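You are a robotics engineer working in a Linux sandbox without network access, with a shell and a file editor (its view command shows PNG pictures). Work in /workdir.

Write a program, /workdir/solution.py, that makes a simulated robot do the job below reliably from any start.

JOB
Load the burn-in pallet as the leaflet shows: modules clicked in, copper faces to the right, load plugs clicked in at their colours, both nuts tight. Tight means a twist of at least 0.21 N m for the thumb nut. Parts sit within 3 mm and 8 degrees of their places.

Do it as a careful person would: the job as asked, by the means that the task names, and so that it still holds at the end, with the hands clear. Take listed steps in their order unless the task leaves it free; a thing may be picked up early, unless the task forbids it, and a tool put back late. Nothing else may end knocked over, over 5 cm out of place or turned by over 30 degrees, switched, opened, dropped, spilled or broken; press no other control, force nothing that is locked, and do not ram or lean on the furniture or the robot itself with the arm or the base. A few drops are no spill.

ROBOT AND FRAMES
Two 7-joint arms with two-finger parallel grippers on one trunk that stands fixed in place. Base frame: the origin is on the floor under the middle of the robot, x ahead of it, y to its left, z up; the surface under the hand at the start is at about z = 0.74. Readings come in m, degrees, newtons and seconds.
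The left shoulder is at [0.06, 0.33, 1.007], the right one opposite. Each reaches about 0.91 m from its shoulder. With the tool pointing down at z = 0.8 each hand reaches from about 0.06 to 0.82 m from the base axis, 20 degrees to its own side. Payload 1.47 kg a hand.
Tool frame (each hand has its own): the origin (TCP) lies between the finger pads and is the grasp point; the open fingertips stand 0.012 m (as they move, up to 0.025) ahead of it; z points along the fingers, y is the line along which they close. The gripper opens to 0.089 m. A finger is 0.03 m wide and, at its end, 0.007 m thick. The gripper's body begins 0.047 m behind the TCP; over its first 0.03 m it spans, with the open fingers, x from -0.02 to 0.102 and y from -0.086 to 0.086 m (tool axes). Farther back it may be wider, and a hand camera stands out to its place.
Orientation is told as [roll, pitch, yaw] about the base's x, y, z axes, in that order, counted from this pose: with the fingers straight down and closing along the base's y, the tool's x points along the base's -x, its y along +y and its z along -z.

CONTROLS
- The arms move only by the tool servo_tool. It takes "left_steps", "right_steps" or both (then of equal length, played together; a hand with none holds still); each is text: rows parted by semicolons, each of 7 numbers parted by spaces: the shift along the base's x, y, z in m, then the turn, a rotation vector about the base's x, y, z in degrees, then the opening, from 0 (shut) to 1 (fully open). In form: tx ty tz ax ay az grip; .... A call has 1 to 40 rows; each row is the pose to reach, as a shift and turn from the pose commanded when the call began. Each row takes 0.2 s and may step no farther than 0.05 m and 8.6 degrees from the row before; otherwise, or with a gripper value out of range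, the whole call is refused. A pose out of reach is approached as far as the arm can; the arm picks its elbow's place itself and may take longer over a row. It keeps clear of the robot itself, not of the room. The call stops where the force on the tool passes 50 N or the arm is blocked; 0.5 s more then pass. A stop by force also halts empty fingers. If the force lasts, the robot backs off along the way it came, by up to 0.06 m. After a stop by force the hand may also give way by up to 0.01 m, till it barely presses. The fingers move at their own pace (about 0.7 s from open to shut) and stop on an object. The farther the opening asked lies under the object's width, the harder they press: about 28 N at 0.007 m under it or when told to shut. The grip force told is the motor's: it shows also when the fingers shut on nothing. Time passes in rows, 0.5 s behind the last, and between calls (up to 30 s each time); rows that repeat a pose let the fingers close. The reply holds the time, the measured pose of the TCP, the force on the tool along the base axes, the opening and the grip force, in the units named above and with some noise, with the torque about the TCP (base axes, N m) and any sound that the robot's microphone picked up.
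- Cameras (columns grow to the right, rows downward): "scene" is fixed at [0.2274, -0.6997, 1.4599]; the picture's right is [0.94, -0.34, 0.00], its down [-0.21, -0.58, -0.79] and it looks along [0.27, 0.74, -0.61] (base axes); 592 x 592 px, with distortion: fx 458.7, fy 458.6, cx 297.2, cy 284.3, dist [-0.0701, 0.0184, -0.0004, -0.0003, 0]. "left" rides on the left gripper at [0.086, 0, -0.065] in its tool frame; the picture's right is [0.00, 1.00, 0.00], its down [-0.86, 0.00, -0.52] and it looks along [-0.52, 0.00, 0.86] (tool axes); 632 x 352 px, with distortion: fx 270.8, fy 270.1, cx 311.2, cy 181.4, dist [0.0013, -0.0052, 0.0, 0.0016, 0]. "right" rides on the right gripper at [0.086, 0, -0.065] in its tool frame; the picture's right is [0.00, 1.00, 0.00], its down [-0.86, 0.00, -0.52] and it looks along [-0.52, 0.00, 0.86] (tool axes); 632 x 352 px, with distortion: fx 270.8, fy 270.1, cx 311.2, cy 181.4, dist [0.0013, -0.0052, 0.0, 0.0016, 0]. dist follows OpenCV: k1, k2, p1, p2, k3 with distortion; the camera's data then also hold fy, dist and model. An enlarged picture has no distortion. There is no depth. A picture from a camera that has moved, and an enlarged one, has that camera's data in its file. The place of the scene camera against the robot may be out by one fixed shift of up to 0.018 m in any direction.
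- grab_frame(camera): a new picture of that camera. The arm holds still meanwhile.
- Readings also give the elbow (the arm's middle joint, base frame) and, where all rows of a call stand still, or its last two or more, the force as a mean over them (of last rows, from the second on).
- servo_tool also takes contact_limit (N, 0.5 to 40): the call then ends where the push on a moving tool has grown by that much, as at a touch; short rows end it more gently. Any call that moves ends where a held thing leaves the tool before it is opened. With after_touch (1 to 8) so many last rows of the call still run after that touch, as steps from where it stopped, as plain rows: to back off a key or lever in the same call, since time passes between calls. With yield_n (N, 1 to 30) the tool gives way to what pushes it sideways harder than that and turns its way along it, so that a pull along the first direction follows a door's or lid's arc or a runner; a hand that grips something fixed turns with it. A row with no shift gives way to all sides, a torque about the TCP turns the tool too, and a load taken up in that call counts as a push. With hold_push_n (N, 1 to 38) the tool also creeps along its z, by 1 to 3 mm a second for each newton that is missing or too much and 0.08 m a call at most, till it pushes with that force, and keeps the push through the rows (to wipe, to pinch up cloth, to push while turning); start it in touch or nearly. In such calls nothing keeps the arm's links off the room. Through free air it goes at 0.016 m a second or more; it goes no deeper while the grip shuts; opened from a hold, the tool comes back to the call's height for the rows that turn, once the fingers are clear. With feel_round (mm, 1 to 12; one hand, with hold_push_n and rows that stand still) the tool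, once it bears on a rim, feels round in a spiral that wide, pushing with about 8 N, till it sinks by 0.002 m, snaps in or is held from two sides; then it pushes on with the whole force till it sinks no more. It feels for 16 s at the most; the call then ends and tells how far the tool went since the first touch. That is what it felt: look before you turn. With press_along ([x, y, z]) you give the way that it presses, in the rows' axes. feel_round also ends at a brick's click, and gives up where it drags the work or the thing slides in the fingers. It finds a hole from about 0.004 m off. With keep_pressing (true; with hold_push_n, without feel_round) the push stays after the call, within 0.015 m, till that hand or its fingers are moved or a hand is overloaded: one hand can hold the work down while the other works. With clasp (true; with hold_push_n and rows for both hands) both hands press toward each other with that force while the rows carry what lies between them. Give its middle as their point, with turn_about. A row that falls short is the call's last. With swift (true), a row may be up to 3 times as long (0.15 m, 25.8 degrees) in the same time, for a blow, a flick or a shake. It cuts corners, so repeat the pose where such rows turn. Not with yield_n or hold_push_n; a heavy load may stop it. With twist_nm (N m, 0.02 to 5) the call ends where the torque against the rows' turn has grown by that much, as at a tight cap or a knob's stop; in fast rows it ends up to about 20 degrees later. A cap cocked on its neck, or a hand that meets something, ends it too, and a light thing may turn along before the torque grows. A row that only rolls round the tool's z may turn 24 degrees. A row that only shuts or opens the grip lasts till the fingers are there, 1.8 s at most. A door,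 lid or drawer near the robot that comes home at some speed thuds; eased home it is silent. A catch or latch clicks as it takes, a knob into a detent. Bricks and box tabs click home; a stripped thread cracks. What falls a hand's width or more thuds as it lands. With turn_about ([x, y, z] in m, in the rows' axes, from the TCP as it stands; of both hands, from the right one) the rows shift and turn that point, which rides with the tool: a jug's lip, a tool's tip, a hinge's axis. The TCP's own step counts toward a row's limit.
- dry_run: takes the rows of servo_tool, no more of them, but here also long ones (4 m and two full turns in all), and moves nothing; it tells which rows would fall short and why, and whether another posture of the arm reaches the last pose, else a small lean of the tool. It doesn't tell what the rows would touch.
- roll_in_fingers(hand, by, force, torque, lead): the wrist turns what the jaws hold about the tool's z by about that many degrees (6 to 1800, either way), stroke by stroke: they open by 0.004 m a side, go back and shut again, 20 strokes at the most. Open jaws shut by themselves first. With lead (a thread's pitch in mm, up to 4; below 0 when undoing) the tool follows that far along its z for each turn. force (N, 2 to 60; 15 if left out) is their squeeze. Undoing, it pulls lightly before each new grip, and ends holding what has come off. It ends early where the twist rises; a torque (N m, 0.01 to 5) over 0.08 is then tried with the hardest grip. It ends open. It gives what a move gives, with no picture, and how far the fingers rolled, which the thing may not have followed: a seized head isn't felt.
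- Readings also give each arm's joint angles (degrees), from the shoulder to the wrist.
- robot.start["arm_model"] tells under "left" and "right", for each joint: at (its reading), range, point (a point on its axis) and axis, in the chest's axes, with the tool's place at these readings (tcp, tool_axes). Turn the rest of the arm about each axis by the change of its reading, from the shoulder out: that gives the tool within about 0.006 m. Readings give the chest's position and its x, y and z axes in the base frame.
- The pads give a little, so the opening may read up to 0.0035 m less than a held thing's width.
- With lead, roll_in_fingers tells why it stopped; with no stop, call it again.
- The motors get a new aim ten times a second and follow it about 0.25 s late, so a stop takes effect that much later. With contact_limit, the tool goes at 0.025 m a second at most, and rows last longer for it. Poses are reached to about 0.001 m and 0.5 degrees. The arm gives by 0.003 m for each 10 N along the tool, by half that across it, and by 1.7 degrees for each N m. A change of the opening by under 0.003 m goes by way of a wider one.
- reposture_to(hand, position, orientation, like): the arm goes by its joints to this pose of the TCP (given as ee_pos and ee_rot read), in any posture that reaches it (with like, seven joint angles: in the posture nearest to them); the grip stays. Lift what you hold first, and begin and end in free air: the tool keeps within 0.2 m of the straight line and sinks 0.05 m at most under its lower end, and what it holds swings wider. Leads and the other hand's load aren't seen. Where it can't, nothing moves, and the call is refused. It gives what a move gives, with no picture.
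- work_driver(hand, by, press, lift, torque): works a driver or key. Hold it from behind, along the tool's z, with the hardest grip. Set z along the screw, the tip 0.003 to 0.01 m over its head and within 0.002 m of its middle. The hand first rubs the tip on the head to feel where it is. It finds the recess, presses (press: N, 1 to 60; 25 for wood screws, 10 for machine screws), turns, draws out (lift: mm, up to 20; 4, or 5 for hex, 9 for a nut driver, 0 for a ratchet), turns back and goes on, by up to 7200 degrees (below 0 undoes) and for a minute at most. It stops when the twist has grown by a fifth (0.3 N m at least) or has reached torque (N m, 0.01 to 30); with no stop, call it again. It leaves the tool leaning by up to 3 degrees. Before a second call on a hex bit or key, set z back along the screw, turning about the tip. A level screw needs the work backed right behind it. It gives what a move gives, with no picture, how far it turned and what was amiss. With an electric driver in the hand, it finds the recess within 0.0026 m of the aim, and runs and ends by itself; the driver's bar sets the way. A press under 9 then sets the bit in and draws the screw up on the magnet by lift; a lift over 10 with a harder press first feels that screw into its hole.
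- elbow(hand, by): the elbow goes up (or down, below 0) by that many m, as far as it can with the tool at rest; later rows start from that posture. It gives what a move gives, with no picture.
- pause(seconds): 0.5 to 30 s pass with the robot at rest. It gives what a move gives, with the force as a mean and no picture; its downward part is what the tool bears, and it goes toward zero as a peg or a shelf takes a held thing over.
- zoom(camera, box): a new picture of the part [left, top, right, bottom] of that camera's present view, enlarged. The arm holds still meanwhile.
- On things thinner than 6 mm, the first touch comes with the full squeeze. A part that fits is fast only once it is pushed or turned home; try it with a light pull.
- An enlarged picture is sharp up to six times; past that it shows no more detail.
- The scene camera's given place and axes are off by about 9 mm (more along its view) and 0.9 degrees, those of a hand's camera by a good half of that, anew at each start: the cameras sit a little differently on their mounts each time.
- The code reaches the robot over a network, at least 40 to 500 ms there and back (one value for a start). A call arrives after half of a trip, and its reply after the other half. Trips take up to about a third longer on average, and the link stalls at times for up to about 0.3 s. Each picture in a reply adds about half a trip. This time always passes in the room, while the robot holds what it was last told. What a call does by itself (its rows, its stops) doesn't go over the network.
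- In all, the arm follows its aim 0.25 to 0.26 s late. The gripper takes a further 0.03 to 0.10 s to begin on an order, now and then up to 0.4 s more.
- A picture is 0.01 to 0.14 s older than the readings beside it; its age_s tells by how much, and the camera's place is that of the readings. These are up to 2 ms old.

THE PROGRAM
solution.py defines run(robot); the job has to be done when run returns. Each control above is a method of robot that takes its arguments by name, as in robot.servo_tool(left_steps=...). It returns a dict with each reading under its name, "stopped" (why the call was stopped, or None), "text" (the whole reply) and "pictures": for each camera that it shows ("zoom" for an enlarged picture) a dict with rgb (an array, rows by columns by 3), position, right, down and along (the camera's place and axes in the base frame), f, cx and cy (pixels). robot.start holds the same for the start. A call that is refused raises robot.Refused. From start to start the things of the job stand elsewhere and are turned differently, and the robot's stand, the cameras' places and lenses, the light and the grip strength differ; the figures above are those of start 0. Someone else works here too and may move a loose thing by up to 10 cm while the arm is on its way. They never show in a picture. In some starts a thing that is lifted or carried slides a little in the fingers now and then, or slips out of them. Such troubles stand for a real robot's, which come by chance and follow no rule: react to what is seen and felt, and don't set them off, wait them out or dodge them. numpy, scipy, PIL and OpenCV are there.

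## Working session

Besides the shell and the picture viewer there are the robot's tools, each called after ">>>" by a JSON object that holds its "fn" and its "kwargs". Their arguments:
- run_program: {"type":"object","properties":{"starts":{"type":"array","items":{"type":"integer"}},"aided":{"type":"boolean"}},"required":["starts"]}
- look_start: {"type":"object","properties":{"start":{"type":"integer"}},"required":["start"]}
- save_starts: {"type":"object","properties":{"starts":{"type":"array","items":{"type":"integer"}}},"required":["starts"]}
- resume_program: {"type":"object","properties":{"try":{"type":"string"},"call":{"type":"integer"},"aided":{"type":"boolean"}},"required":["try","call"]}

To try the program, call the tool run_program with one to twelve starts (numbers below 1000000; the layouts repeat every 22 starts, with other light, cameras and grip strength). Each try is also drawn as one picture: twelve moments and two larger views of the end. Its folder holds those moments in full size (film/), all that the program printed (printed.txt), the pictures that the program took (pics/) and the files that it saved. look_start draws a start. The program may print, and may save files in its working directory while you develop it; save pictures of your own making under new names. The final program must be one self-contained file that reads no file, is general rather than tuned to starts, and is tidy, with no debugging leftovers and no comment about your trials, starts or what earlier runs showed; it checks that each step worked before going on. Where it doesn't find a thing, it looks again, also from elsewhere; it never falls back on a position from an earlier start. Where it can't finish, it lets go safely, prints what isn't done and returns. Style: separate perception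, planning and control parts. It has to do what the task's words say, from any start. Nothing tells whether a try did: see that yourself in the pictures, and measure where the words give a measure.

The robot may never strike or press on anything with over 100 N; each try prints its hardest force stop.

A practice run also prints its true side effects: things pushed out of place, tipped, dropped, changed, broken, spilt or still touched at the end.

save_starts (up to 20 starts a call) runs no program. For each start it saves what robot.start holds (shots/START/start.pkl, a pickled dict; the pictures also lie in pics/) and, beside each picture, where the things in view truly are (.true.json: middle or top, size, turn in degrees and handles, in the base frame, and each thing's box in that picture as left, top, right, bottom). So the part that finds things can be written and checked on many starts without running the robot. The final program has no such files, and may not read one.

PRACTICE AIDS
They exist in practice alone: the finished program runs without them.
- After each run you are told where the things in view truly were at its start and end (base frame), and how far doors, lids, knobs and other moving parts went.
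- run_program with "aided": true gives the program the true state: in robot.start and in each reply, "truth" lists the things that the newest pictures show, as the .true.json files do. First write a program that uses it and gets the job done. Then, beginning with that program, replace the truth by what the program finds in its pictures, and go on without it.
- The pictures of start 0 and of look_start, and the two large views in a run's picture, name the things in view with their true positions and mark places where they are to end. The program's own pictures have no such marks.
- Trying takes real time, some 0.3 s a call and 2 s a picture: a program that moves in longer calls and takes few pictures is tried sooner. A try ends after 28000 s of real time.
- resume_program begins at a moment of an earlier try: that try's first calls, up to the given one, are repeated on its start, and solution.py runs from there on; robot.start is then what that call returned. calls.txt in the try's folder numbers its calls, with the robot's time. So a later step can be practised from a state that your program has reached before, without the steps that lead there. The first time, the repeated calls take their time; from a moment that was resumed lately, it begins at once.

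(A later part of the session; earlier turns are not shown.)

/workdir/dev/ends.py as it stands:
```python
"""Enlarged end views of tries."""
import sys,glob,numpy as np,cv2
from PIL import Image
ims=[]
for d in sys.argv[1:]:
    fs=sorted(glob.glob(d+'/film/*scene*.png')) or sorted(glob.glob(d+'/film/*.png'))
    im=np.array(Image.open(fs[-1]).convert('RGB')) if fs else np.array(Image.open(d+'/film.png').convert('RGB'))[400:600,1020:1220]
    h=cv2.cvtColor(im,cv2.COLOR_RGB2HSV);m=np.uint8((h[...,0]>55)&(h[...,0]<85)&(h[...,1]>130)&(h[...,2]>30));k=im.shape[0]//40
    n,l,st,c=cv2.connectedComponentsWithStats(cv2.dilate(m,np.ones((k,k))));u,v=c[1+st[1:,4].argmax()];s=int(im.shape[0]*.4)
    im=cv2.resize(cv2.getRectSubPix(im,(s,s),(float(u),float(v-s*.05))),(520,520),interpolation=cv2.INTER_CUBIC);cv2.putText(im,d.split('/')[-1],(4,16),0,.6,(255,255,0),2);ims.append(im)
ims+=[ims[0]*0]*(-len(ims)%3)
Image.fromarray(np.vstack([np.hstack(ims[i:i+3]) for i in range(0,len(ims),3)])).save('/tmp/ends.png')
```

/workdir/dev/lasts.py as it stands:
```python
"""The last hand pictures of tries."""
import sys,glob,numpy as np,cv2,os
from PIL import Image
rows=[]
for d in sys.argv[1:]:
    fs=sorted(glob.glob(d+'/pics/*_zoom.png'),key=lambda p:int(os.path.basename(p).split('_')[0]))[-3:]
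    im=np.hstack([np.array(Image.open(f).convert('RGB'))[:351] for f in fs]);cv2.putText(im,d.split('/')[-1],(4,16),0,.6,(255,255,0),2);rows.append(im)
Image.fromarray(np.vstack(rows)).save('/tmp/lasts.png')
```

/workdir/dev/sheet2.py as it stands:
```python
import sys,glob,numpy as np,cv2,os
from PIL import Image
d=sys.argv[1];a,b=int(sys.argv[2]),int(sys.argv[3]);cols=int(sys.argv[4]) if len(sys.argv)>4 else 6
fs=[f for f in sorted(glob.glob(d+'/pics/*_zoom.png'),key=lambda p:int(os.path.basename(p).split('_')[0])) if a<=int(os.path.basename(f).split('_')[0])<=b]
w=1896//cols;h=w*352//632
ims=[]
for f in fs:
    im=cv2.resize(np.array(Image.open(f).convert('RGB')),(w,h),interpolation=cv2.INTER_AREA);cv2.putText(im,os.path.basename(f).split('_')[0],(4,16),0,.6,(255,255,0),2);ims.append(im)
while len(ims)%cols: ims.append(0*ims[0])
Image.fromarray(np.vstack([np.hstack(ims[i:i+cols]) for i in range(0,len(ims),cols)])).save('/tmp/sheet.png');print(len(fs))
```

```bash
cd /workdir && cat src/38_held.py src/52_mover.py
```

```text
# =============================================================================
# Perception: parts in the fingers
# =============================================================================

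PAD_MIDDLE = 0.014 * Z_AXIS
CLEAR_GAIN = 0.12


def squared_by_pads(planned, actual):
    """A part's pose in the tool frame once the pads have shut on it: centred and square between them."""
    error = actual * planned.inverse()
    slide = (error(PAD_MIDDLE) - PAD_MIDDLE) * (1, 0, 1)
    return planned.turned(turn(Y_AXIS, rotation_vector(error.R)[1]), PAD_MIDDLE).shifted(slide)


def learn_looks(kind, held, view):
    """A shape made of the edges that a view shows on a part in the fingers: its outline, print and all."""
    pixels = np.argwhere(view.edge_pixels & ~view.fingers)
    eye = (view.tool * held).inverse() * view.pose
    rays = unit(np.insert((pixels[:, ::-1] - view.centre) / view.f, 2, 1.0, axis=1)) @ eye.R.T
    depths = np.minimum(*(first_hits(eye.p, rays, kind.shape.solids + [[-more], [more]]) + 2 * more for more in (0.0, 1.4 * MM)))
    keep = np.flatnonzero(depths < 0.2)
    keep = keep[::1 + len(keep) // 400]
    angles = np.angle(edge_directions(view.smooth)[tuple(pixels[keep].T)]) / 2
    across = np.column_stack([np.sin(angles), np.cos(angles), 0 * angles]) @ eye.R.T
    looks = Shape(1.0)
    looks.trace((eye.p + rays[keep] * depths[keep, None]) / MM, np.cross(across, eye.R[:, 2]), across, -rays[keep])
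    return looks.finish()


def pose_in_fingers(looks, held, view):
    """A part's pose in the tool frame, which stays as it was unless the view clearly shows that it has slid.

    Between the pads a part can only slide, most likely downward, and swing about the line along which they close.
    """
    tool, before = view.tool, view.tool * held
    closing = tool.R[:, 1]
    sideways = unit(np.cross(closing, Z_AXIS))
    axes = np.column_stack([sideways, closing, np.cross(sideways, closing)])
    unmoved = fit_shape(looks, before, [view], slack((0.0002, 0, 0.0002), (0, 0.2, 0), axes), (1, 0.7))
    to_beat = edge_support(looks, unmoved, [view]) + CLEAR_GAIN
    if to_beat > 0.85 or len(looks.edges) < 30:
        return held
    directions, samples = ndimage.gaussian_filter(edge_directions(view.smooth), 1.0), []
    slides = np.array(list(grid(range(-9, 10), [0], range(-14, 7)))) * MM
    for swing in range(-20, 21, 2):
        pose = before.turned(turn(closing, swing), tool(PAD_MIDDLE))
        points, tangents = pose(looks.edges[::2, :3]) + (slides @ axes.T)[:, None], looks.edges[::2, 3:6] @ pose.R.T
        odds = 0.012 * np.abs(slides[:, 0]) / MM + 0.004 * np.abs(slides[:, 2]) / MM + 0.02 * abs(swing)
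        scores = view.edge_agreement(directions, points, tangents).mean(axis=1) - odds
        samples.append((scores.max(), swing, odds[scores.argmax()], pose.shifted(axes @ slides[scores.argmax()])))
    for *_, odds, pose in sorted(samples)[-4:]:
        pose = fit_shape(looks, pose, [view], slack((0.0003, 0, 0.001), (0, 0.1, 0), axes), (1, 0.7))
        merit = edge_support(looks, pose, [view]) - odds
        if merit > to_beat:
            held, to_beat = tool.inverse() * pose, merit
    return held
# =============================================================================
# Control: getting about
# =============================================================================


class Mishap(Exception):
    """A step did not work; the bench has to be looked at again round a point."""

    def __init__(self, what, where):
        super().__init__(what)
        self.where = np.array(where)


class Stuck(Exception):
    """The job cannot be finished."""


@dataclass
class Load:
    """A part in the fingers: its width, its pose in the tool frame, and how it looks to the hand's camera."""
    thing: Thing
    width: float
    held: Pose
    looks: Shape


class Mover:
    """Takes one hand at a time about the bench, with its load, while the other is parked."""

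    def __init__(self, robot):
        self.arms = {hand: Arm(robot, hand) for hand in SHOULDER}
        self.arm = self.bench = self.load = None

    def surroundings(self):
        """The points that ride with the tool, the relief that they have to clear, and its floor."""
        arm, load = self.arm, self.load
        points = hand_points(round(max(arm.opening, arm.width), 3), round(arm.width, 3))
        if load:
            points = np.vstack([points, load.held(part_points(load.thing.kind))])
        if not self.bench:
            return points, np.zeros(FINE_CHART.shape), ROUGH_FLOOR
        return points, self.bench.relief(ROUTE_MARGIN, without=[load.thing] if load else []), self.bench.floor

    def use(self, hand):
        if self.arm is not self.arms[hand]:
            self.park()
            self.arm = self.arms[hand]
        return self.arm

    def park(self):
        if self.arm:
            self._cross(PARKED[self.arm.hand])
            self.arm.jump(PARKED[self.arm.hand])
            self.arm = None

    def check_load(self):
        """Note where the load is now, or raise a mishap if it has left the fingers."""
        load = self.load
        if load:
            load.thing.pose = self.arm.pose * load.held
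            if self.arm.width < load.width - 0.006:
                self.load = None
                self.bench.forget(load.thing)
                raise Mishap(f"the {load.thing} slipped out of the fingers", load.thing.middle)

    def _cross(self, goal):
        """Go over everything toward a pose; returns the pose reached, or None if the arm fell short."""
        arm = self.arm
        path = plan_route(arm.hand, arm.target, arm.joints[6], goal, *self.surroundings())
        arrived = arm.follow(path + path[-1:])
        self.check_load()
        return path[-1] if arrived else None

    def go(self, goal):
        """Go to a pose in free air, feeling the way where that lies low."""
        arm = self.arm
        reached = self._cross(goal)
        if not reached or (arm.is_twisted and not self.load):
            self.park()
            reached = self.use(arm.hand) and self._cross(goal)
        if not reached or (reached.gap(goal)[0] > 0.001 and not arm.creep([goal, goal])):
            self.check_load()
            self.rise()
            raise Mishap("the way is blocked", goal.p)
        self.check_load()

    def hover(self, tool, least=HOVER):
        """Go to just above a pose."""
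        self.go(hover_over(tool, *self.surroundings(), least))

    def rise(self, least=0.0):
        """Go straight up until hand and load are clear of everything."""
        start = self.arm.target
        top = hover_over(start, *self.surroundings(), least)
        first = start.toward(top, 0.004 / max(top.p[2] - start.p[2], 0.004))
        self.arm.take_bearings(first)
        self.arm.follow([first, top, top], STEADY)
        self.check_load()

    def reach_in(self, stop):
        """Feel the way from above to a stop with the fingers open; True if they got there."""
        arm, gate, way = self.arm, stop.gate, unit(stop.way_out)
        arm.creep([gate.raised(arm.target.p[2] - gate.p[2]), gate, *(stop.tool.shifted(FINE * k * way) for k in (3, 2, 1, 0))])
        return dot(arm.pose.p - stop.tool.p, way) < 0.0035

    def withdraw(self, stop):
        """Open the fingers, draw them off the part at a stop, and rise."""
        arm, self.load = self.arm, None
        arm.set_fingers(stop.opening)
        if stop.way_out[:2].any():
            way = unit(stop.way_out)
            arm.follow([arm.target.shifted(way * max(dot(stop.gate.p - arm.target.p, way), 0.0))], STEADY)
        self.rise(HOVER)

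    def look_from(self, pose):
        self.go(pose)
        return self.arm.look()
```

```bash
cd /workdir && cmp solution.py /tmp/final_040.py && echo same && python3 dev/sheet2.py keep/040_start22021 395 432 4
```

```text
same
12
```

View /tmp/sheet.png

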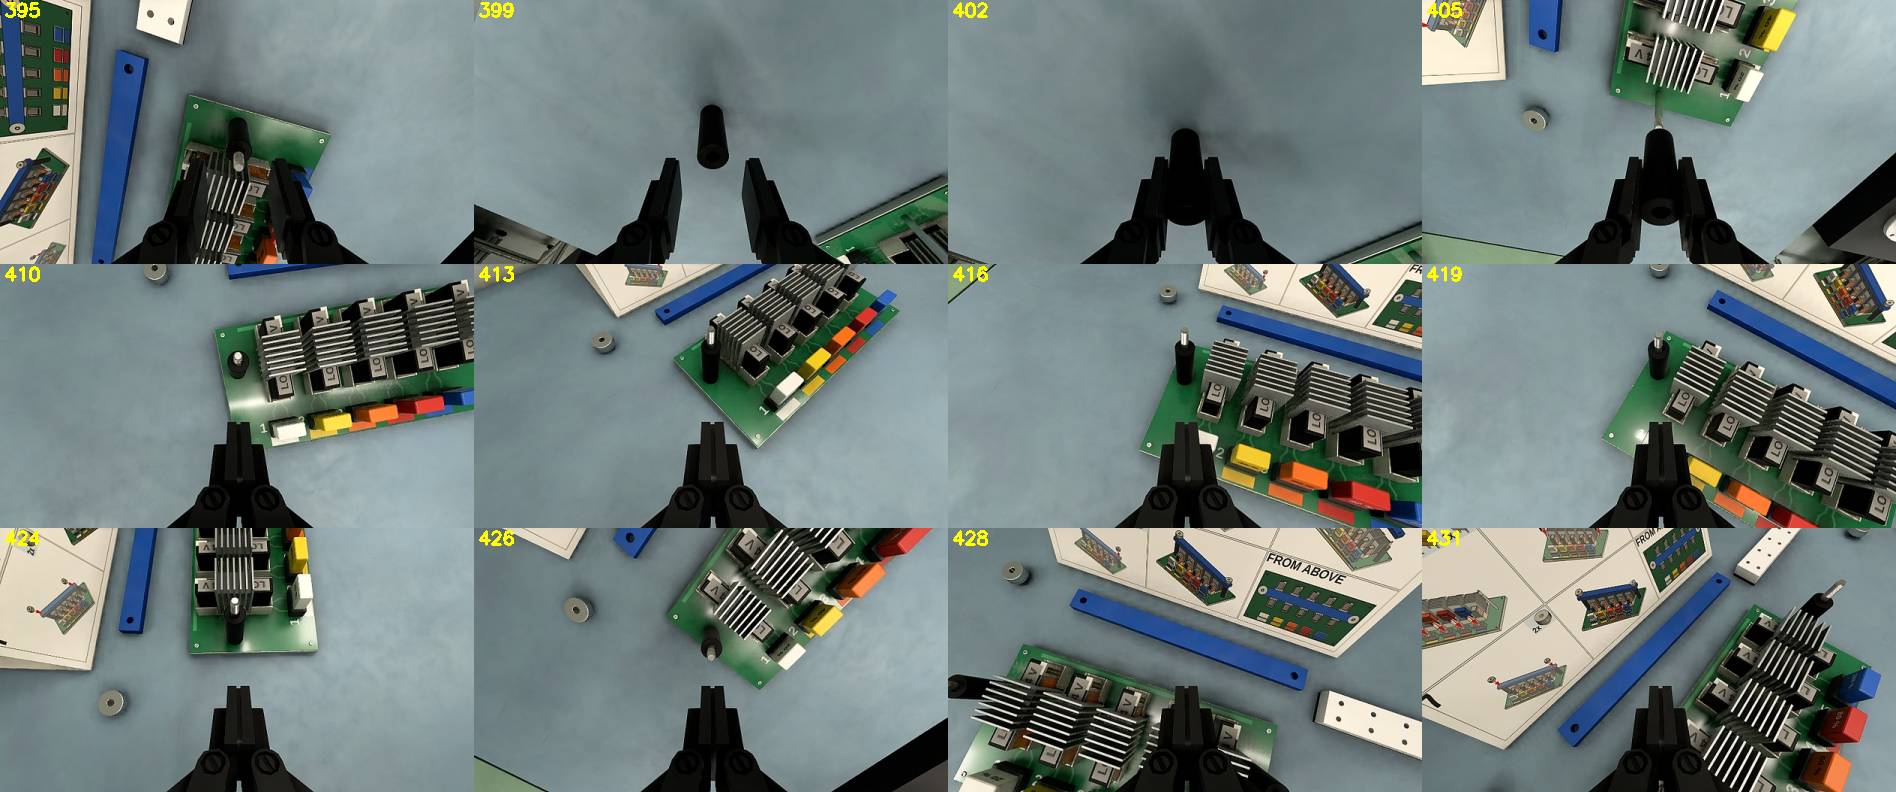

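```bash
cd /workdir && ls keep/040_start22020/pics | grep zoom.png | sed 's/_zoom.png//' | tr '\n' ' '; python3 dev/sheet2.py keep/040_start22020 440 700 8
```

```text
005 007 010 012 014 017 022 024 027 029 031 034 036 039 041 044 050 052 055 057 061 065 070 081 084 089 099 102 107 117 120 125 128 132 138 141 143 147 150 153 157 164 167 171 180 184 188 197 200 206 217 220 224 229 232 234 237 241 247 251 255 259 262 265 270 275 278 285 287 290 293 300 303 307 312 315 318 322 326 330 333 337 345 349 353 361 365 369 380 383 387 395 398 403 410 413 417 428 431 435 444 447 451 459 462 465 471 474 477 481 490 493 496 501 503 505 507 510 514 519 522 525 528 532 538 541 544 547 550 555 558 561 567 570 572 575 578 581 590 595 598 605 607 609 614 617 620 629 633 662 50
```

View /tmp/sheet.png

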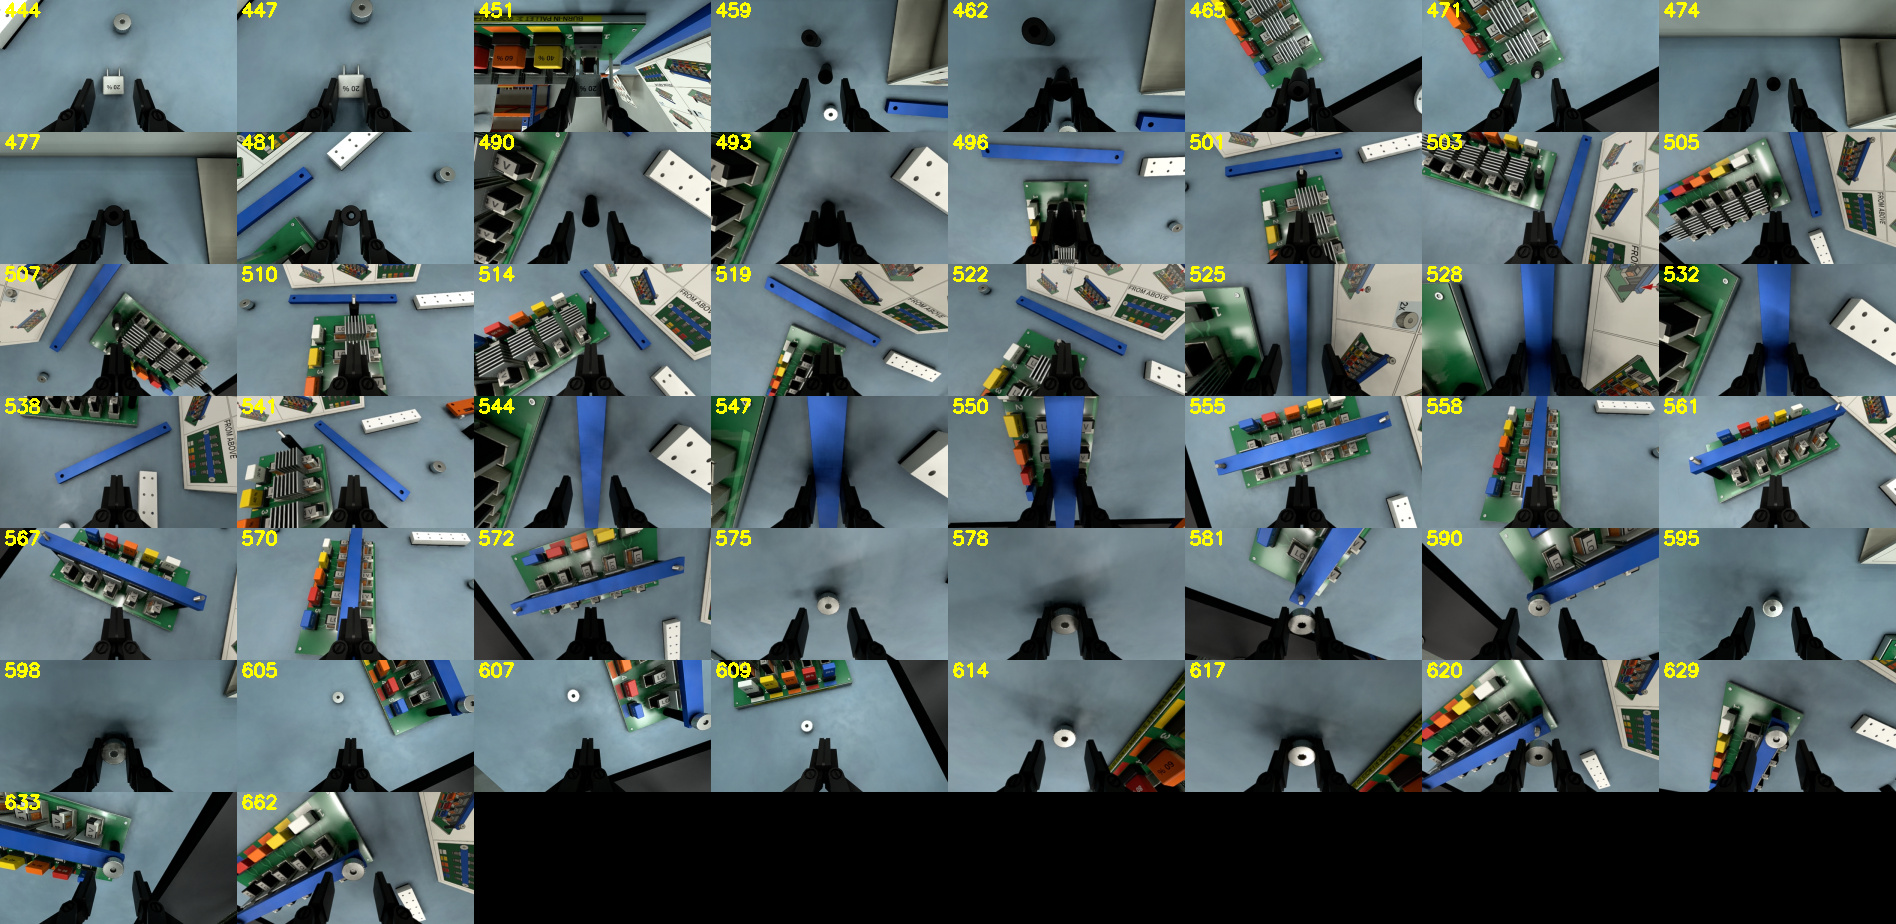

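```bash
cd /workdir && tail -n 95 runs/040_start22020/calls.txt | awk '{printf "%s %s %s | ", $1,$2,$4} NR%6==0{print ""}'; echo; for d in runs/040_start*; do echo $d; tail -n 60 $d/calls.txt | awk '{printf "%s", substr($4,1,2)=="se"?".":substr($4,1,2)}'; echo; done
```

```text
533 1470.9 servo_tool | 534 1471.0 zoom | 535 1476.2 servo_tool | 536 1477.3 reposture_to | 537 1481.3 servo_tool | 538 1485.5 servo_tool | 
539 1485.7 zoom | 540 1488.4 servo_tool | 541 1489.8 servo_tool | 542 1489.9 zoom | 543 1491.4 servo_tool | 544 1494.7 servo_tool | 
545 1495.5 servo_tool | 546 1498.8 servo_tool | 547 1499.6 reposture_to | 548 1503.2 servo_tool | 549 1503.4 zoom | 550 1505.3 servo_tool | 
551 1505.4 zoom | 552 1509.9 servo_tool | 553 1510.1 zoom | 554 1517.0 servo_tool | 555 1518.0 reposture_to | 556 1523.0 servo_tool | 
557 1527.2 servo_tool | 558 1527.4 zoom | 559 1530.1 servo_tool | 560 1531.6 servo_tool | 561 1531.7 zoom | 562 1533.2 servo_tool | 
563 1536.3 servo_tool | 564 1536.4 zoom | 565 1539.8 servo_tool | 566 1601.4 roll_in_fingers | 567 1660.9 roll_in_fingers | 568 1692.5 roll_in_fingers | 
569 1694.0 servo_tool | 570 1695.9 servo_tool | 571 1696.0 zoom | 572 1700.3 servo_tool | 573 1701.7 reposture_to | 574 1707.3 servo_tool | 
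575 1707.5 zoom | 576 1710.2 servo_tool | 577 1711.4 servo_tool | 578 1715.0 servo_tool | 579 1716.1 servo_tool | 580 1717.2 servo_tool | 
581 1718.3 servo_tool | 582 1719.3 servo_tool | 583 1720.3 servo_tool | 584 1721.3 servo_tool | 585 1723.1 servo_tool | 586 1724.2 servo_tool | 
587 1725.2 servo_tool | 588 1726.2 servo_tool | 589 1758.6 roll_in_fingers | 590 1759.9 servo_tool | 591 1765.3 servo_tool | 592 1766.3 servo_tool | 
593 1767.5 servo_tool | 594 1768.5 servo_tool | 595 1769.5 servo_tool | 596 1770.5 servo_tool | 597 1771.6 servo_tool | 598 1772.8 servo_tool | 
599 1774.6 servo_tool | 600 1779.6 servo_tool | 601 1780.5 reposture_to | 602 1784.6 servo_tool | 603 1784.7 zoom | 604 1787.5 servo_tool | 
605 1788.7 servo_tool | 606 1791.3 servo_tool | 607 1792.3 servo_tool | 608 1793.4 servo_tool | 609 1794.4 servo_tool | 610 1795.4 servo_tool | 
611 1796.4 servo_tool | 612 1797.5 servo_tool | 613 1798.5 servo_tool | 614 1799.5 servo_tool | 615 1800.5 servo_tool | 616 1801.6 servo_tool | 
617 1812.8 roll_in_fingers | 618 1814.2 servo_tool | 619 1815.4 servo_tool | 620 1816.4 servo_tool | 621 1817.4 servo_tool | 622 1818.5 servo_tool | 
623 1819.5 servo_tool | 624 1820.7 servo_tool | 625 1822.5 servo_tool | 626 1826.6 servo_tool | 627 1827.5 reposture_to | 
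runs/040_start22003
zo...zo..zo..zo..zo.roro..zo.re..zo..zo..zo.rororo..zo.zo........re.zo........re
runs/040_start22017
..zo..zo..zo..zo.roro..zo.re..zo..zo..zo.rororo..zo.zo........re.zo..........re
runs/040_start22018
re..zo..zo...zo.roro..zo.zo..........zo.............ro...............re
runs/040_start22020
ro..zo.re.zo.............ro...........re.zo.............ro.........re
runs/040_start22021
zo..zo..zo...zo....re..zo..zo..zo.rororo..zo.zo...........re.zo...........re
runs/040_start22036
rororo..zo.zo.............ro...............zo.........re.zo.........re
```

```bash
cd /workdir && cmp solution.py /tmp/final_040.py && echo "solution.py unchanged"
```

```text
solution.py unchanged
```

>>> {"fn": "run_program", "kwargs": {"starts": [22009,22001,22002,22007,22011,22012]}}

```text
start 22009: the program ran to its end; ended at 1801 s after 635 calls; force stops 0; side effects: none; picture: runs/041_start22009/film.png
truly, at the start (base frame, m): burn-in pallet middle [0.577, 0.081, 0.793], turned -90.0 degrees; locking bar middle [0.739, 0.097, 0.746], turned -94.0 degrees; heat sink middle [0.829, -0.228, 0.767], turned -122.0 degrees; heat sink middle [0.433, -0.276, 0.767], turned -11.0 degrees; heat sink middle [0.563, -0.37, 0.767], turned -17.0 degrees; heat sink middle [0.562, -0.195, 0.767], turned -82.0 degrees; heat sink middle [0.428, -0.151, 0.767], turned -128.0 degrees; long sleeve middle [0.668, 0.499, 0.773], turned 65.0 degrees; long sleeve middle [0.726, 0.458, 0.773], turned 19.0 degrees; power module middle [0.397, 0.182, 0.761], turned -88.0 degrees; power module middle [0.55, 0.353, 0.761], turned -76.0 degrees; power module middle [0.449, 0.442, 0.761], turned -83.0 degrees; power module middle [0.668, 0.314, 0.761], turned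 -109.0 degrees; power module middle [0.571, 0.421, 0.761], turned -108.0 degrees; white load plug middle [0.704, -0.176, 0.768], turned 3.0 degrees; yellow load plug middle [0.673, -0.378, 0.748], turned 23.0 degrees
truly, at the end (base frame, m): burn-in pallet middle [0.577, 0.081, 0.793], turned -90.0 degrees; locking bar middle [0.602, 0.081, 0.826], turned -90.0 degrees; heat sink middle [0.602, -0.024, 0.793], turned -90.0 degrees; heat sink middle [0.602, 0.133, 0.793], turned -90.0 degrees; heat sink middle [0.602, 0.082, 0.793], turned 90.0 degrees; heat sink middle [0.602, 0.029, 0.793], turned -90.0 degrees; heat sink middle [0.601, 0.185, 0.793], turned -90.0 degrees; long sleeve middle [0.601, 0.231, 0.787], turned 106.0 degrees; long sleeve middle [0.602, -0.069, 0.787], turned -102.0 degrees; power module middle [0.602, 0.03, 0.779], turned -90.0 degrees; power module middle [0.602, 0.133, 0.779], turned -91.0 degrees; power module middle [0.602, 0.185, 0.779], turned -90.0 degrees; power module middle [0.602, -0.023, 0.779], turned -90.0 degrees; power module middle [0.602, 0.081, 0.779], turned -90.0 degrees; white load plug middle [0.519, 0.185, 0.777], turned 90.0 degrees; yellow load plug middle [0.519, 0.133, 0.777], turned 89.0 degrees
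Trouble: the heat sink is not in its seat.
Trouble: the blue load plug slipped out of the fingers.
Trouble: the sleeve slipped out of the fingers.
Trouble: the thumb nut slipped out of the fingers.
Trouble: the thumb nut slipped out of the fingers.
The pallet is loaded.

start 22001: the program ran to its end; ended at 1310 s after 428 calls; force stops 0; side effects: none; picture: runs/041_start22001/film.png
truly, at the start (base frame, m): burn-in pallet middle [0.465, -0.021, 0.793], turned 157.0 degrees; locking bar middle [0.744, -0.017, 0.746], turned -87.0 degrees; heat sink middle [0.359, -0.241, 0.767], turned 156.0 degrees; heat sink middle [0.79, -0.268, 0.767], turned 145.0 degrees; heat sink middle [0.772, -0.387, 0.767], turned -148.0 degrees; heat sink middle [0.541, -0.304, 0.767], turned 142.0 degrees; heat sink middle [0.459, -0.503, 0.767], turned -80.0 degrees; long sleeve middle [0.67, 0.374, 0.773], turned 164.0 degrees; long sleeve middle [0.728, 0.434, 0.773], turned 104.0 degrees; power module middle [0.594, 0.177, 0.761], turned 104.0 degrees; power module middle [0.48, 0.179, 0.761], turned -85.0 degrees; power module middle [0.54, 0.286, 0.761], turned 95.0 degrees; power module middle [0.668, 0.213, 0.761], turned 4.0 degrees; power module middle [0.732, 0.326, 0.761], turned 13.0 degrees; white load plug middle [0.676, -0.259, 0.768], turned 7.0 degrees; yellow load plug middle [0.686, -0.334, 0.768], turned 7.0 degrees
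truly, at the end (base frame, m): burn-in pallet middle [0.464, -0.022, 0.793], turned 157.0 degrees; locking bar middle [0.455, -0.045, 0.826], turned -23.0 degrees; heat sink middle [0.359, -0.005, 0.793], turned 157.0 degrees; heat sink middle [0.551, -0.085, 0.793], turned 157.0 degrees; heat sink middle [0.502, -0.064, 0.793], turned 156.0 degrees; heat sink middle [0.406, -0.025, 0.793], turned 157.0 degrees; heat sink middle [0.455, -0.045, 0.793], turned -23.0 degrees; long sleeve middle [0.316, 0.014, 0.787], turned 81.0 degrees; long sleeve middle [0.592, -0.102, 0.787], turned 66.0 degrees; power module middle [0.551, -0.085, 0.779], turned 157.0 degrees; power module middle [0.359, -0.004, 0.779], turned 158.0 degrees; power module middle [0.455, -0.045, 0.779], turned 157.0 degrees; power module middle [0.407, -0.025, 0.779], turned 157.0 degrees; power module middle [0.502, -0.065, 0.779], turned 157.0 degrees; white load plug middle [0.582, -0.008, 0.777], turned -23.0 degrees; yellow load plug middle [0.534, 0.012, 0.777], turned -23.0 degrees
The pallet is loaded.

start 22002: the program ran to its end; ended at 1397 s after 456 calls; force stops 0; side effects: none; picture: runs/041_start22002/film.png
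truly, at the start (base frame, m): burn-in pallet middle [0.589, -0.024, 0.793], turned -89.0 degrees; locking bar middle [0.758, -0.012, 0.746], turned -92.0 degrees; heat sink middle [0.429, -0.109, 0.767], turned 176.0 degrees; heat sink middle [0.52, -0.276, 0.767], turned 24.0 degrees; heat sink middle [0.669, -0.492, 0.767], turned -4.0 degrees; heat sink middle [0.613, -0.253, 0.767], turned 174.0 degrees; heat sink middle [0.871, -0.326, 0.767], turned 126.0 degrees; long sleeve middle [0.566, 0.228, 0.773], turned -12.0 degrees; long sleeve middle [0.313, 0.211, 0.773], turned 75.0 degrees; power module middle [0.43, 0.107, 0.761], turned 82.0 degrees; power module middle [0.408, 0.163, 0.761], turned -107.0 degrees; power module middle [0.518, 0.313, 0.761], turned -155.0 degrees; power module middle [0.729, 0.212, 0.761], turned 91.0 degrees; power module middle [0.653, 0.303, 0.761], turned -65.0 degrees; white load plug middle [0.834, -0.249, 0.748], turned -137.0 degrees; yellow load plug middle [0.78, -0.357, 0.748], turned 85.0 degrees
truly, at the end (base frame, m): burn-in pallet middle [0.588, -0.023, 0.793], turned -89.0 degrees; locking bar middle [0.613, -0.022, 0.826], turned -89.0 degrees; heat sink middle [0.612, 0.081, 0.793], turned 91.0 degrees; heat sink middle [0.613, 0.029, 0.793], turned 91.0 degrees; heat sink middle [0.613, -0.023, 0.793], turned 91.0 degrees; heat sink middle [0.614, -0.075, 0.793], turned -89.0 degrees; heat sink middle [0.614, -0.127, 0.793], turned -89.0 degrees; long sleeve middle [0.612, 0.127, 0.787], turned -41.0 degrees; long sleeve middle [0.615, -0.173, 0.787], turned 61.0 degrees; power module middle [0.613, 0.029, 0.779], turned -89.0 degrees; power module middle [0.614, -0.075, 0.779], turned -89.0 degrees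; power module middle [0.613, -0.024, 0.779], turned -89.0 degrees; power module middle [0.612, 0.081, 0.779], turned -89.0 degrees; power module middle [0.615, -0.128, 0.779], turned -89.0 degrees; white load plug middle [0.529, 0.08, 0.777], turned 91.0 degrees; yellow load plug middle [0.53, 0.028, 0.777], turned 90.0 degrees
The pallet is loaded.

start 22007: the program ran to its end; ended at 1196 s after 421 calls; force stops 0; side effects: none; picture: runs/041_start22007/film.png
truly, at the start (base frame, m): burn-in pallet middle [0.515, 0.016, 0.793], turned 5.0 degrees; locking bar middle [0.753, -0.029, 0.746], turned -86.0 degrees; heat sink middle [0.424, -0.296, 0.767], turned -119.0 degrees; heat sink middle [0.672, -0.133, 0.767], turned 172.0 degrees; heat sink middle [0.911, -0.285, 0.767], turned -161.0 degrees; heat sink middle [0.594, -0.429, 0.767], turned 153.0 degrees; heat sink middle [0.501, -0.269, 0.767], turned -75.0 degrees; long sleeve middle [0.623, 0.385, 0.773], turned 168.0 degrees; long sleeve middle [0.769, 0.237, 0.773], turned -50.0 degrees; power module middle [0.519, 0.22, 0.761], turned -55.0 degrees; power module middle [0.435, 0.189, 0.761], turned -13.0 degrees; power module middle [0.386, 0.413, 0.761], turned -1.0 degrees; power module middle [0.579, 0.153, 0.761], turned 94.0 degrees; power module middle [0.63, 0.271, 0.761], turned 38.0 degrees; white load plug middle [0.527, -0.157, 0.748], turned -138.0 degrees; yellow load plug middle [0.706, -0.362, 0.768], turned 0.0 degrees
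truly, at the end (base frame, m): burn-in pallet middle [0.515, 0.016, 0.793], turned 6.0 degrees; locking bar middle [0.512, 0.041, 0.826], turned -174.0 degrees; heat sink middle [0.564, 0.046, 0.793], turned -174.0 degrees; heat sink middle [0.409, 0.03, 0.793], turned -175.0 degrees; heat sink middle [0.616, 0.05, 0.793], turned -174.0 degrees; heat sink middle [0.461, 0.035, 0.793], turned -174.0 degrees; heat sink middle [0.512, 0.04, 0.793], turned 6.0 degrees; long sleeve middle [0.363, 0.026, 0.787], turned 127.0 degrees; long sleeve middle [0.662, 0.055, 0.787], turned -44.0 degrees; power module middle [0.616, 0.051, 0.779], turned 6.0 degrees; power module middle [0.565, 0.046, 0.779], turned 6.0 degrees; power module middle [0.513, 0.04, 0.779], turned 6.0 degrees; power module middle [0.409, 0.03, 0.779], turned 6.0 degrees; power module middle [0.461, 0.035, 0.779], turned 6.0 degrees; white load plug middle [0.417, -0.052, 0.777], turned -175.0 degrees; yellow load plug middle [0.469, -0.047, 0.777], turned 6.0 degrees
The pallet is loaded.

start 22011: the program ran to its end; ended at 1266 s after 440 calls; force stops 0; side effects: none; picture: runs/041_start22011/film.png
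truly, at the start (base frame, m): burn-in pallet middle [0.532, 0.132, 0.793], turned -66.0 degrees; locking bar middle [0.742, 0.123, 0.746], turned -92.0 degrees; heat sink middle [0.804, -0.205, 0.767], turned 140.0 degrees; heat sink middle [0.42, -0.236, 0.767], turned -75.0 degrees; heat sink middle [0.49, -0.221, 0.767], turned -50.0 degrees; heat sink middle [0.367, -0.12, 0.767], turned -64.0 degrees; heat sink middle [0.777, -0.291, 0.767], turned -133.0 degrees; long sleeve middle [0.835, 0.487, 0.773], turned 177.0 degrees; long sleeve middle [0.534, 0.423, 0.773], turned 138.0 degrees; power module middle [0.406, 0.392, 0.761], turned -167.0 degrees; power module middle [0.593, 0.477, 0.761], turned -82.0 degrees; power module middle [0.56, 0.566, 0.761], turned 95.0 degrees; power module middle [0.64, 0.368, 0.761], turned -83.0 degrees; power module middle [0.744, 0.426, 0.761], turned -86.0 degrees; white load plug middle [0.744, -0.136, 0.748], turned 67.0 degrees; yellow load plug middle [0.744, -0.2, 0.748], turned -15.0 degrees
truly, at the end (base frame, m): burn-in pallet middle [0.532, 0.132, 0.793], turned -66.0 degrees; locking bar middle [0.554, 0.141, 0.826], turned -66.0 degrees; heat sink middle [0.554, 0.142, 0.793], turned -66.0 degrees; heat sink middle [0.533, 0.19, 0.793], turned -66.0 degrees; heat sink middle [0.511, 0.237, 0.793], turned -66.0 degrees; heat sink middle [0.576, 0.095, 0.793], turned -66.0 degrees; long sleeve middle [0.493, 0.279, 0.787], turned 126.0 degrees; power module middle [0.533, 0.189, 0.779], turned -66.0 degrees; power module middle [0.576, 0.094, 0.779], turned -66.0 degrees; power module middle [0.512, 0.236, 0.779], turned -66.0 degrees; power module middle [0.555, 0.142, 0.779], turned -66.0 degrees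; power module middle [0.597, 0.047, 0.779], turned -66.0 degrees; white load plug middle [0.436, 0.203, 0.777], turned 114.0 degrees; yellow load plug middle [0.457, 0.155, 0.777], turned 115.0 degrees; orange load plug middle [0.479, 0.108, 0.777], turned 114.0 degrees; red load plug middle [0.5, 0.061, 0.777], turned 114.0 degrees
The pallet is loaded.

start 22012: the program ran to its end; ended at 1483 s after 512 calls; force stops 0; side effects: none; picture: runs/041_start22012/film.png
truly, at the start (base frame, m): burn-in pallet middle [0.583, 0.08, 0.793], turned -90.0 degrees; locking bar middle [0.739, 0.092, 0.746], turned -96.0 degrees; heat sink middle [0.342, -0.175, 0.767], turned -82.0 degrees; heat sink middle [0.37, 0.003, 0.767], turned 62.0 degrees; heat sink middle [0.445, -0.254, 0.767], turned 46.0 degrees; heat sink middle [0.551, -0.157, 0.767], turned 49.0 degrees; heat sink middle [0.619, -0.215, 0.767], turned 93.0 degrees; long sleeve middle [0.492, 0.398, 0.773], turned -64.0 degrees; long sleeve middle [0.639, 0.388, 0.773], turned 115.0 degrees; power module middle [0.435, 0.253, 0.761], turned -90.0 degrees; power module middle [0.421, 0.43, 0.761], turned 26.0 degrees; power module middle [0.58, 0.458, 0.761], turned 17.0 degrees; power module middle [0.686, 0.301, 0.761], turned -89.0 degrees; power module middle [0.712, 0.344, 0.761], turned -86.0 degrees; white load plug middle [0.698, -0.177, 0.768], turned 0.0 degrees; yellow load plug middle [0.698, -0.253, 0.768], turned 0.0 degrees
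truly, at the end (base frame, m): burn-in pallet middle [0.583, 0.08, 0.793], turned -90.0 degrees; locking bar middle [0.607, 0.079, 0.826], turned -90.0 degrees; heat sink middle [0.608, 0.184, 0.793], turned -90.0 degrees; heat sink middle [0.608, 0.133, 0.793], turned 90.0 degrees; heat sink middle [0.608, -0.024, 0.793], turned 90.0 degrees; heat sink middle [0.608, 0.08, 0.793], turned 89.0 degrees; heat sink middle [0.609, 0.029, 0.793], turned 89.0 degrees; long sleeve middle [0.608, 0.23, 0.787], turned -120.0 degrees; long sleeve middle [0.608, -0.07, 0.787], turned 24.0 degrees; power module middle [0.608, 0.028, 0.779], turned -90.0 degrees; power module middle [0.608, 0.08, 0.779], turned -90.0 degrees; power module middle [0.608, -0.024, 0.779], turned -90.0 degrees; power module middle [0.608, 0.184, 0.779], turned -90.0 degrees; power module middle [0.608, 0.132, 0.779], turned -90.0 degrees; white load plug middle [0.525, 0.184, 0.777], turned 90.0 degrees; yellow load plug middle [0.525, 0.132, 0.777], turned 90.0 degrees
Trouble: the heat sink is not in its seat.
Trouble: the locking bar is not in its seat.
The pallet is loaded.
```

```bash
cd /workdir && cp -al runs/041_* keep/ && python3 dev/ends.py runs/041_start* && python3 dev/lasts.py runs/041_start*
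```

```text
(no output)
```

View /tmp/ends.png

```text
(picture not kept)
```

View /tmp/lasts.png

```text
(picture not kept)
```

```bash
cd /workdir && cmp solution.py /tmp/final_040.py && cmp solution.py runs/041_start22012/solution.py && echo "same as tried"; sed -n 1,40p solution.py; echo ...; grep -nE "open\(|pickle|truth|imwrite|\.save\(|np\.load|environ|TODO|DEBUG|debug|start [0-9]|trial|earlier run|time\.sleep|print\(" solution.py; python3 - <<'EOF'
import ast,re,collections
s=open('/workdir/solution.py').read(); t=ast.parse(s)
words=collections.Counter(re.findall(r'[A-Za-z_]\w*',s))
names=[n.name for n in ast.walk(t) if isinstance(n,(ast.FunctionDef,ast.ClassDef))]
for n in t.body:
    if isinstance(n,ast.Assign): names+=[x.id for g in n.targets for x in ast.walk(g) if isinstance(x,ast.Name)]
    if isinstance(n,(ast.Import,ast.ImportFrom)): names+=[a.asname or a.name for a in n.names]
print('unused:',[n for n in names if words[n]<2 and not n.startswith('__')])
print('longest line',max(map(len,s.splitlines())))
EOF
```

```text
same as tried
"""Load the burn-in pallet as its leaflet shows.

The hand cameras survey the bench and are calibrated on the pallet. Every part is then found by
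its edges, carried with a grasp that is checked for reach and clearance, measured again in the
fingers, and put in its place: modules, heat sinks, load plugs, sleeves, locking bar, thumb nuts.

The file has five parts: geometry, models, perception, planning, control.
"""
import itertools
from dataclasses import dataclass, field, replace
from functools import cached_property, lru_cache

import cv2
import numpy as np
from scipy import fft, ndimage
from scipy.optimize import linear_sum_assignment
from scipy.spatial.transform import Rotation


# =============================================================================
# Geometry
# =============================================================================

X_AXIS, Y_AXIS, Z_AXIS = np.eye(3)
MM = 1e-3


def unit(v):
    v = np.asarray(v, float)
    return v / np.maximum(np.linalg.norm(v, axis=-1, keepdims=True), 1e-12)


def dot(a, b):
    return np.einsum("...i,...i->...", a, b)


def ring(count):
    """Level unit vectors all the way round."""
    angles = 2 * np.pi * np.arange(count) / count
    return np.column_stack([np.cos(angles), np.sin(angles), np.zeros(count)])
...
2988:            print(f"Trouble: {mishap}.")
3037:            print(f"Stopped: {trouble}.")
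3038:    print(f"Not done: {', '.join(job.not_done())}." if job.not_done() else "The pallet is loaded.")
unused: []
longest line 149
```

```bash
cd /workdir && ls -d runs/*_start22 2>/dev/null; for d in runs/*_start22 runs/023_* runs/024_* runs/029_* runs/030_* runs/036_*; do [ -f $d/printed.txt ] && echo "$d: $(tail -n 2 $d/printed.txt | tr '\n' ' ' | cut -c1-220)"; done; echo; cat runs/040_*/printed.txt runs/041_*/printed.txt | sed -E 's/the .* (slipped|is not)/\1/' | sort | uniq -c; grep -l slipped runs/04[01]_*/printed.txt
```

```text
runs/005_start22
runs/006_start22
runs/007_start22
runs/008_start22
runs/009_start22
runs/010_start22
runs/005_start22: 
runs/006_start22: 
runs/007_start22: 
runs/008_start22: 
runs/009_start22: 
runs/010_start22: 
runs/023_start101: The pallet is loaded. 
runs/023_start20: The pallet is loaded. 
runs/023_start202: Stopped: a orange load plug was not found. Not done: 3 x load plug, 2 x sleeve, 1 x locking bar, 2 x thumb nut, tightening the nuts. 
runs/023_start21: The pallet is loaded. 
runs/023_start303: Trouble: the red load plug is not where it was. The pallet is loaded. 
runs/023_start404: The pallet is loaded. 
runs/024_start1104: Trouble: the thumb nut slipped out of the fingers. The pallet is loaded. 
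runs/024_start3318: The pallet is loaded. 
runs/024_start4405: Stopped: a power module cannot be brought to its seat. Not done: 4 x power module, 5 x heat sink, 5 x load plug, 2 x sleeve, 1 x locking bar, 2 x thumb nut, tightening the nuts. 
runs/024_start5514: Trouble: the thumb nut is not where it was. The pallet is loaded. 
runs/024_start6606: Trouble: the red load plug is not where it was. The pallet is loaded. 
runs/029_start11007: The pallet is loaded. 
runs/029_start12109: Trouble: the blue load plug slipped out of the fingers. The pallet is loaded. 
runs/029_start2222: The pallet is loaded. 
runs/029_start7701: Trouble: the heat sink is not in its seat. The pallet is loaded. 
runs/029_start8802: The pallet is loaded. 
runs/029_start9903: Trouble: the white load plug does not go in. The pallet is loaded. 
runs/030_start13210: Trouble: the orange load plug slipped out of the fingers. The pallet is loaded. 
runs/030_start14311: Trouble: the locking bar is not in its seat. The pallet is loaded. 
runs/030_start15412: The pallet is loaded. 
runs/030_start16515: Trouble: the power module slipped out of the fingers. The pallet is loaded. 
runs/030_start17616: Trouble: the heat sink is not where it was. The pallet is loaded. 
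runs/030_start22005: The pallet is loaded. 
runs/036_start18719: The pallet is loaded. 
runs/036_start19813: Trouble: the heat sink is not in its seat. The pallet is loaded. 
runs/036_start22004: Trouble: the fingers missed the power module. The pallet is loaded. 
runs/036_start22006: Trouble: the sleeve does not go in. The pallet is loaded. 
runs/036_start22008: Trouble: the thumb nut slipped out of the fingers. The pallet is loaded. 
runs/036_start22014: Stopped: the pallet was not found. Not done: everything. 

     12 The pallet is loaded.
     10 Trouble: is not in its seat.
      3 Trouble: is not where it was.
      8 Trouble: slipped out of the fingers.
runs/040_start22017/printed.txt
runs/040_start22018/printed.txt
runs/040_start22020/printed.txt
runs/041_start22009/printed.txt
```

```bash
cd /workdir && for d in runs/00[0-9]_* runs/010_*; do echo "$d calls=$(wc -l < $d/calls.txt 2>/dev/null) lines=$(wc -l < $d/solution.py 2>/dev/null) printed=$(wc -c < $d/printed.txt 2>/dev/null)"; done; ls -d runs/02[0-2]_*; for d in runs/02[0-2]_*; do echo "$d calls=$(wc -l < $d/calls.txt): $(tail -n 2 $d/printed.txt | tr '\n' ' ' | cut -c1-200)"; done
```

```text
runs/002_start0 calls=7 lines=11 printed=299
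runs/003_start0 calls=10 lines=36 printed=9706
runs/004_start0 calls=66 lines=33 printed=0
runs/004_start3 calls=66 lines=33 printed=0
runs/005_start22 calls=143 lines=47 printed=0
runs/006_start22 calls=164 lines=55 printed=0
runs/007_start22 calls=193 lines=56 printed=0
runs/008_start22 calls=94 lines=57 printed=0
runs/009_start22 calls=62 lines=28 printed=0
runs/010_start22 calls=79 lines=46 printed=0
runs/020_start0
runs/020_start16
runs/020_start17
runs/020_start18
runs/020_start19
runs/020_start6
runs/021_start1
runs/021_start12
runs/021_start2
runs/021_start3
runs/021_start5
runs/021_start7
runs/022_start11
runs/022_start14
runs/022_start17
runs/022_start2
runs/022_start3
runs/022_start8
runs/020_start0 calls=494: The pallet is loaded. 
runs/020_start16 calls=545: Trouble: the white load plug slipped out of the fingers. The pallet is loaded. 
runs/020_start17 calls=429: The pallet is loaded. 
runs/020_start18 calls=478: Trouble: the sleeve slipped out of the fingers. The pallet is loaded. 
runs/020_start19 calls=471: The pallet is loaded. 
runs/020_start6 calls=537: Trouble: the yellow load plug is not where it was. The pallet is loaded. 
runs/021_start1 calls=697: Trouble: practice pose. The pallet is loaded. 
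runs/021_start12 calls=543: Trouble: practice pose. The pallet is loaded. 
runs/021_start2 calls=933: Stopped: a thumb nut cannot be brought to its seat. Not done: 1 x thumb nut, tightening the nuts. 
runs/021_start3 calls=980: Stopped: a thumb nut cannot be brought to its seat. Not done: 1 x thumb nut, tightening the nuts. 
runs/021_start5 calls=507: Trouble: practice pose. The pallet is loaded. 
runs/021_start7 calls=615: Trouble: the fingers missed the thumb nut. The pallet is loaded. 
runs/022_start11 calls=691: Stopped: a thumb nut was not found. Not done: 5 x power module, 5 x heat sink, 5 x load plug, 1 x thumb nut, tightening the nuts. 
runs/022_start14 calls=346: Trouble: the thumb nut slipped out of the fingers. Not done: 5 x power module, 5 x heat sink, 5 x load plug. 
runs/022_start17 calls=308: Trouble: practice pose. Not done: 5 x power module, 5 x heat sink, 5 x load plug. 
runs/022_start2 calls=735: Stopped: dev stop. Not done: 5 x power module, 5 x heat sink, 5 x load plug, 1 x thumb nut, tightening the nuts. 
runs/022_start3 calls=638: Stopped: a thumb nut was not found. Not done: 5 x power module, 5 x heat sink, 5 x load plug, 1 x thumb nut, tightening the nuts. 
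runs/022_start8 calls=707: Stopped: dev stop. Not done: 5 x power module, 5 x heat sink, 5 x load plug, 1 x sleeve, 1 x locking bar, 2 x thumb nut, tightening the nuts. 
```

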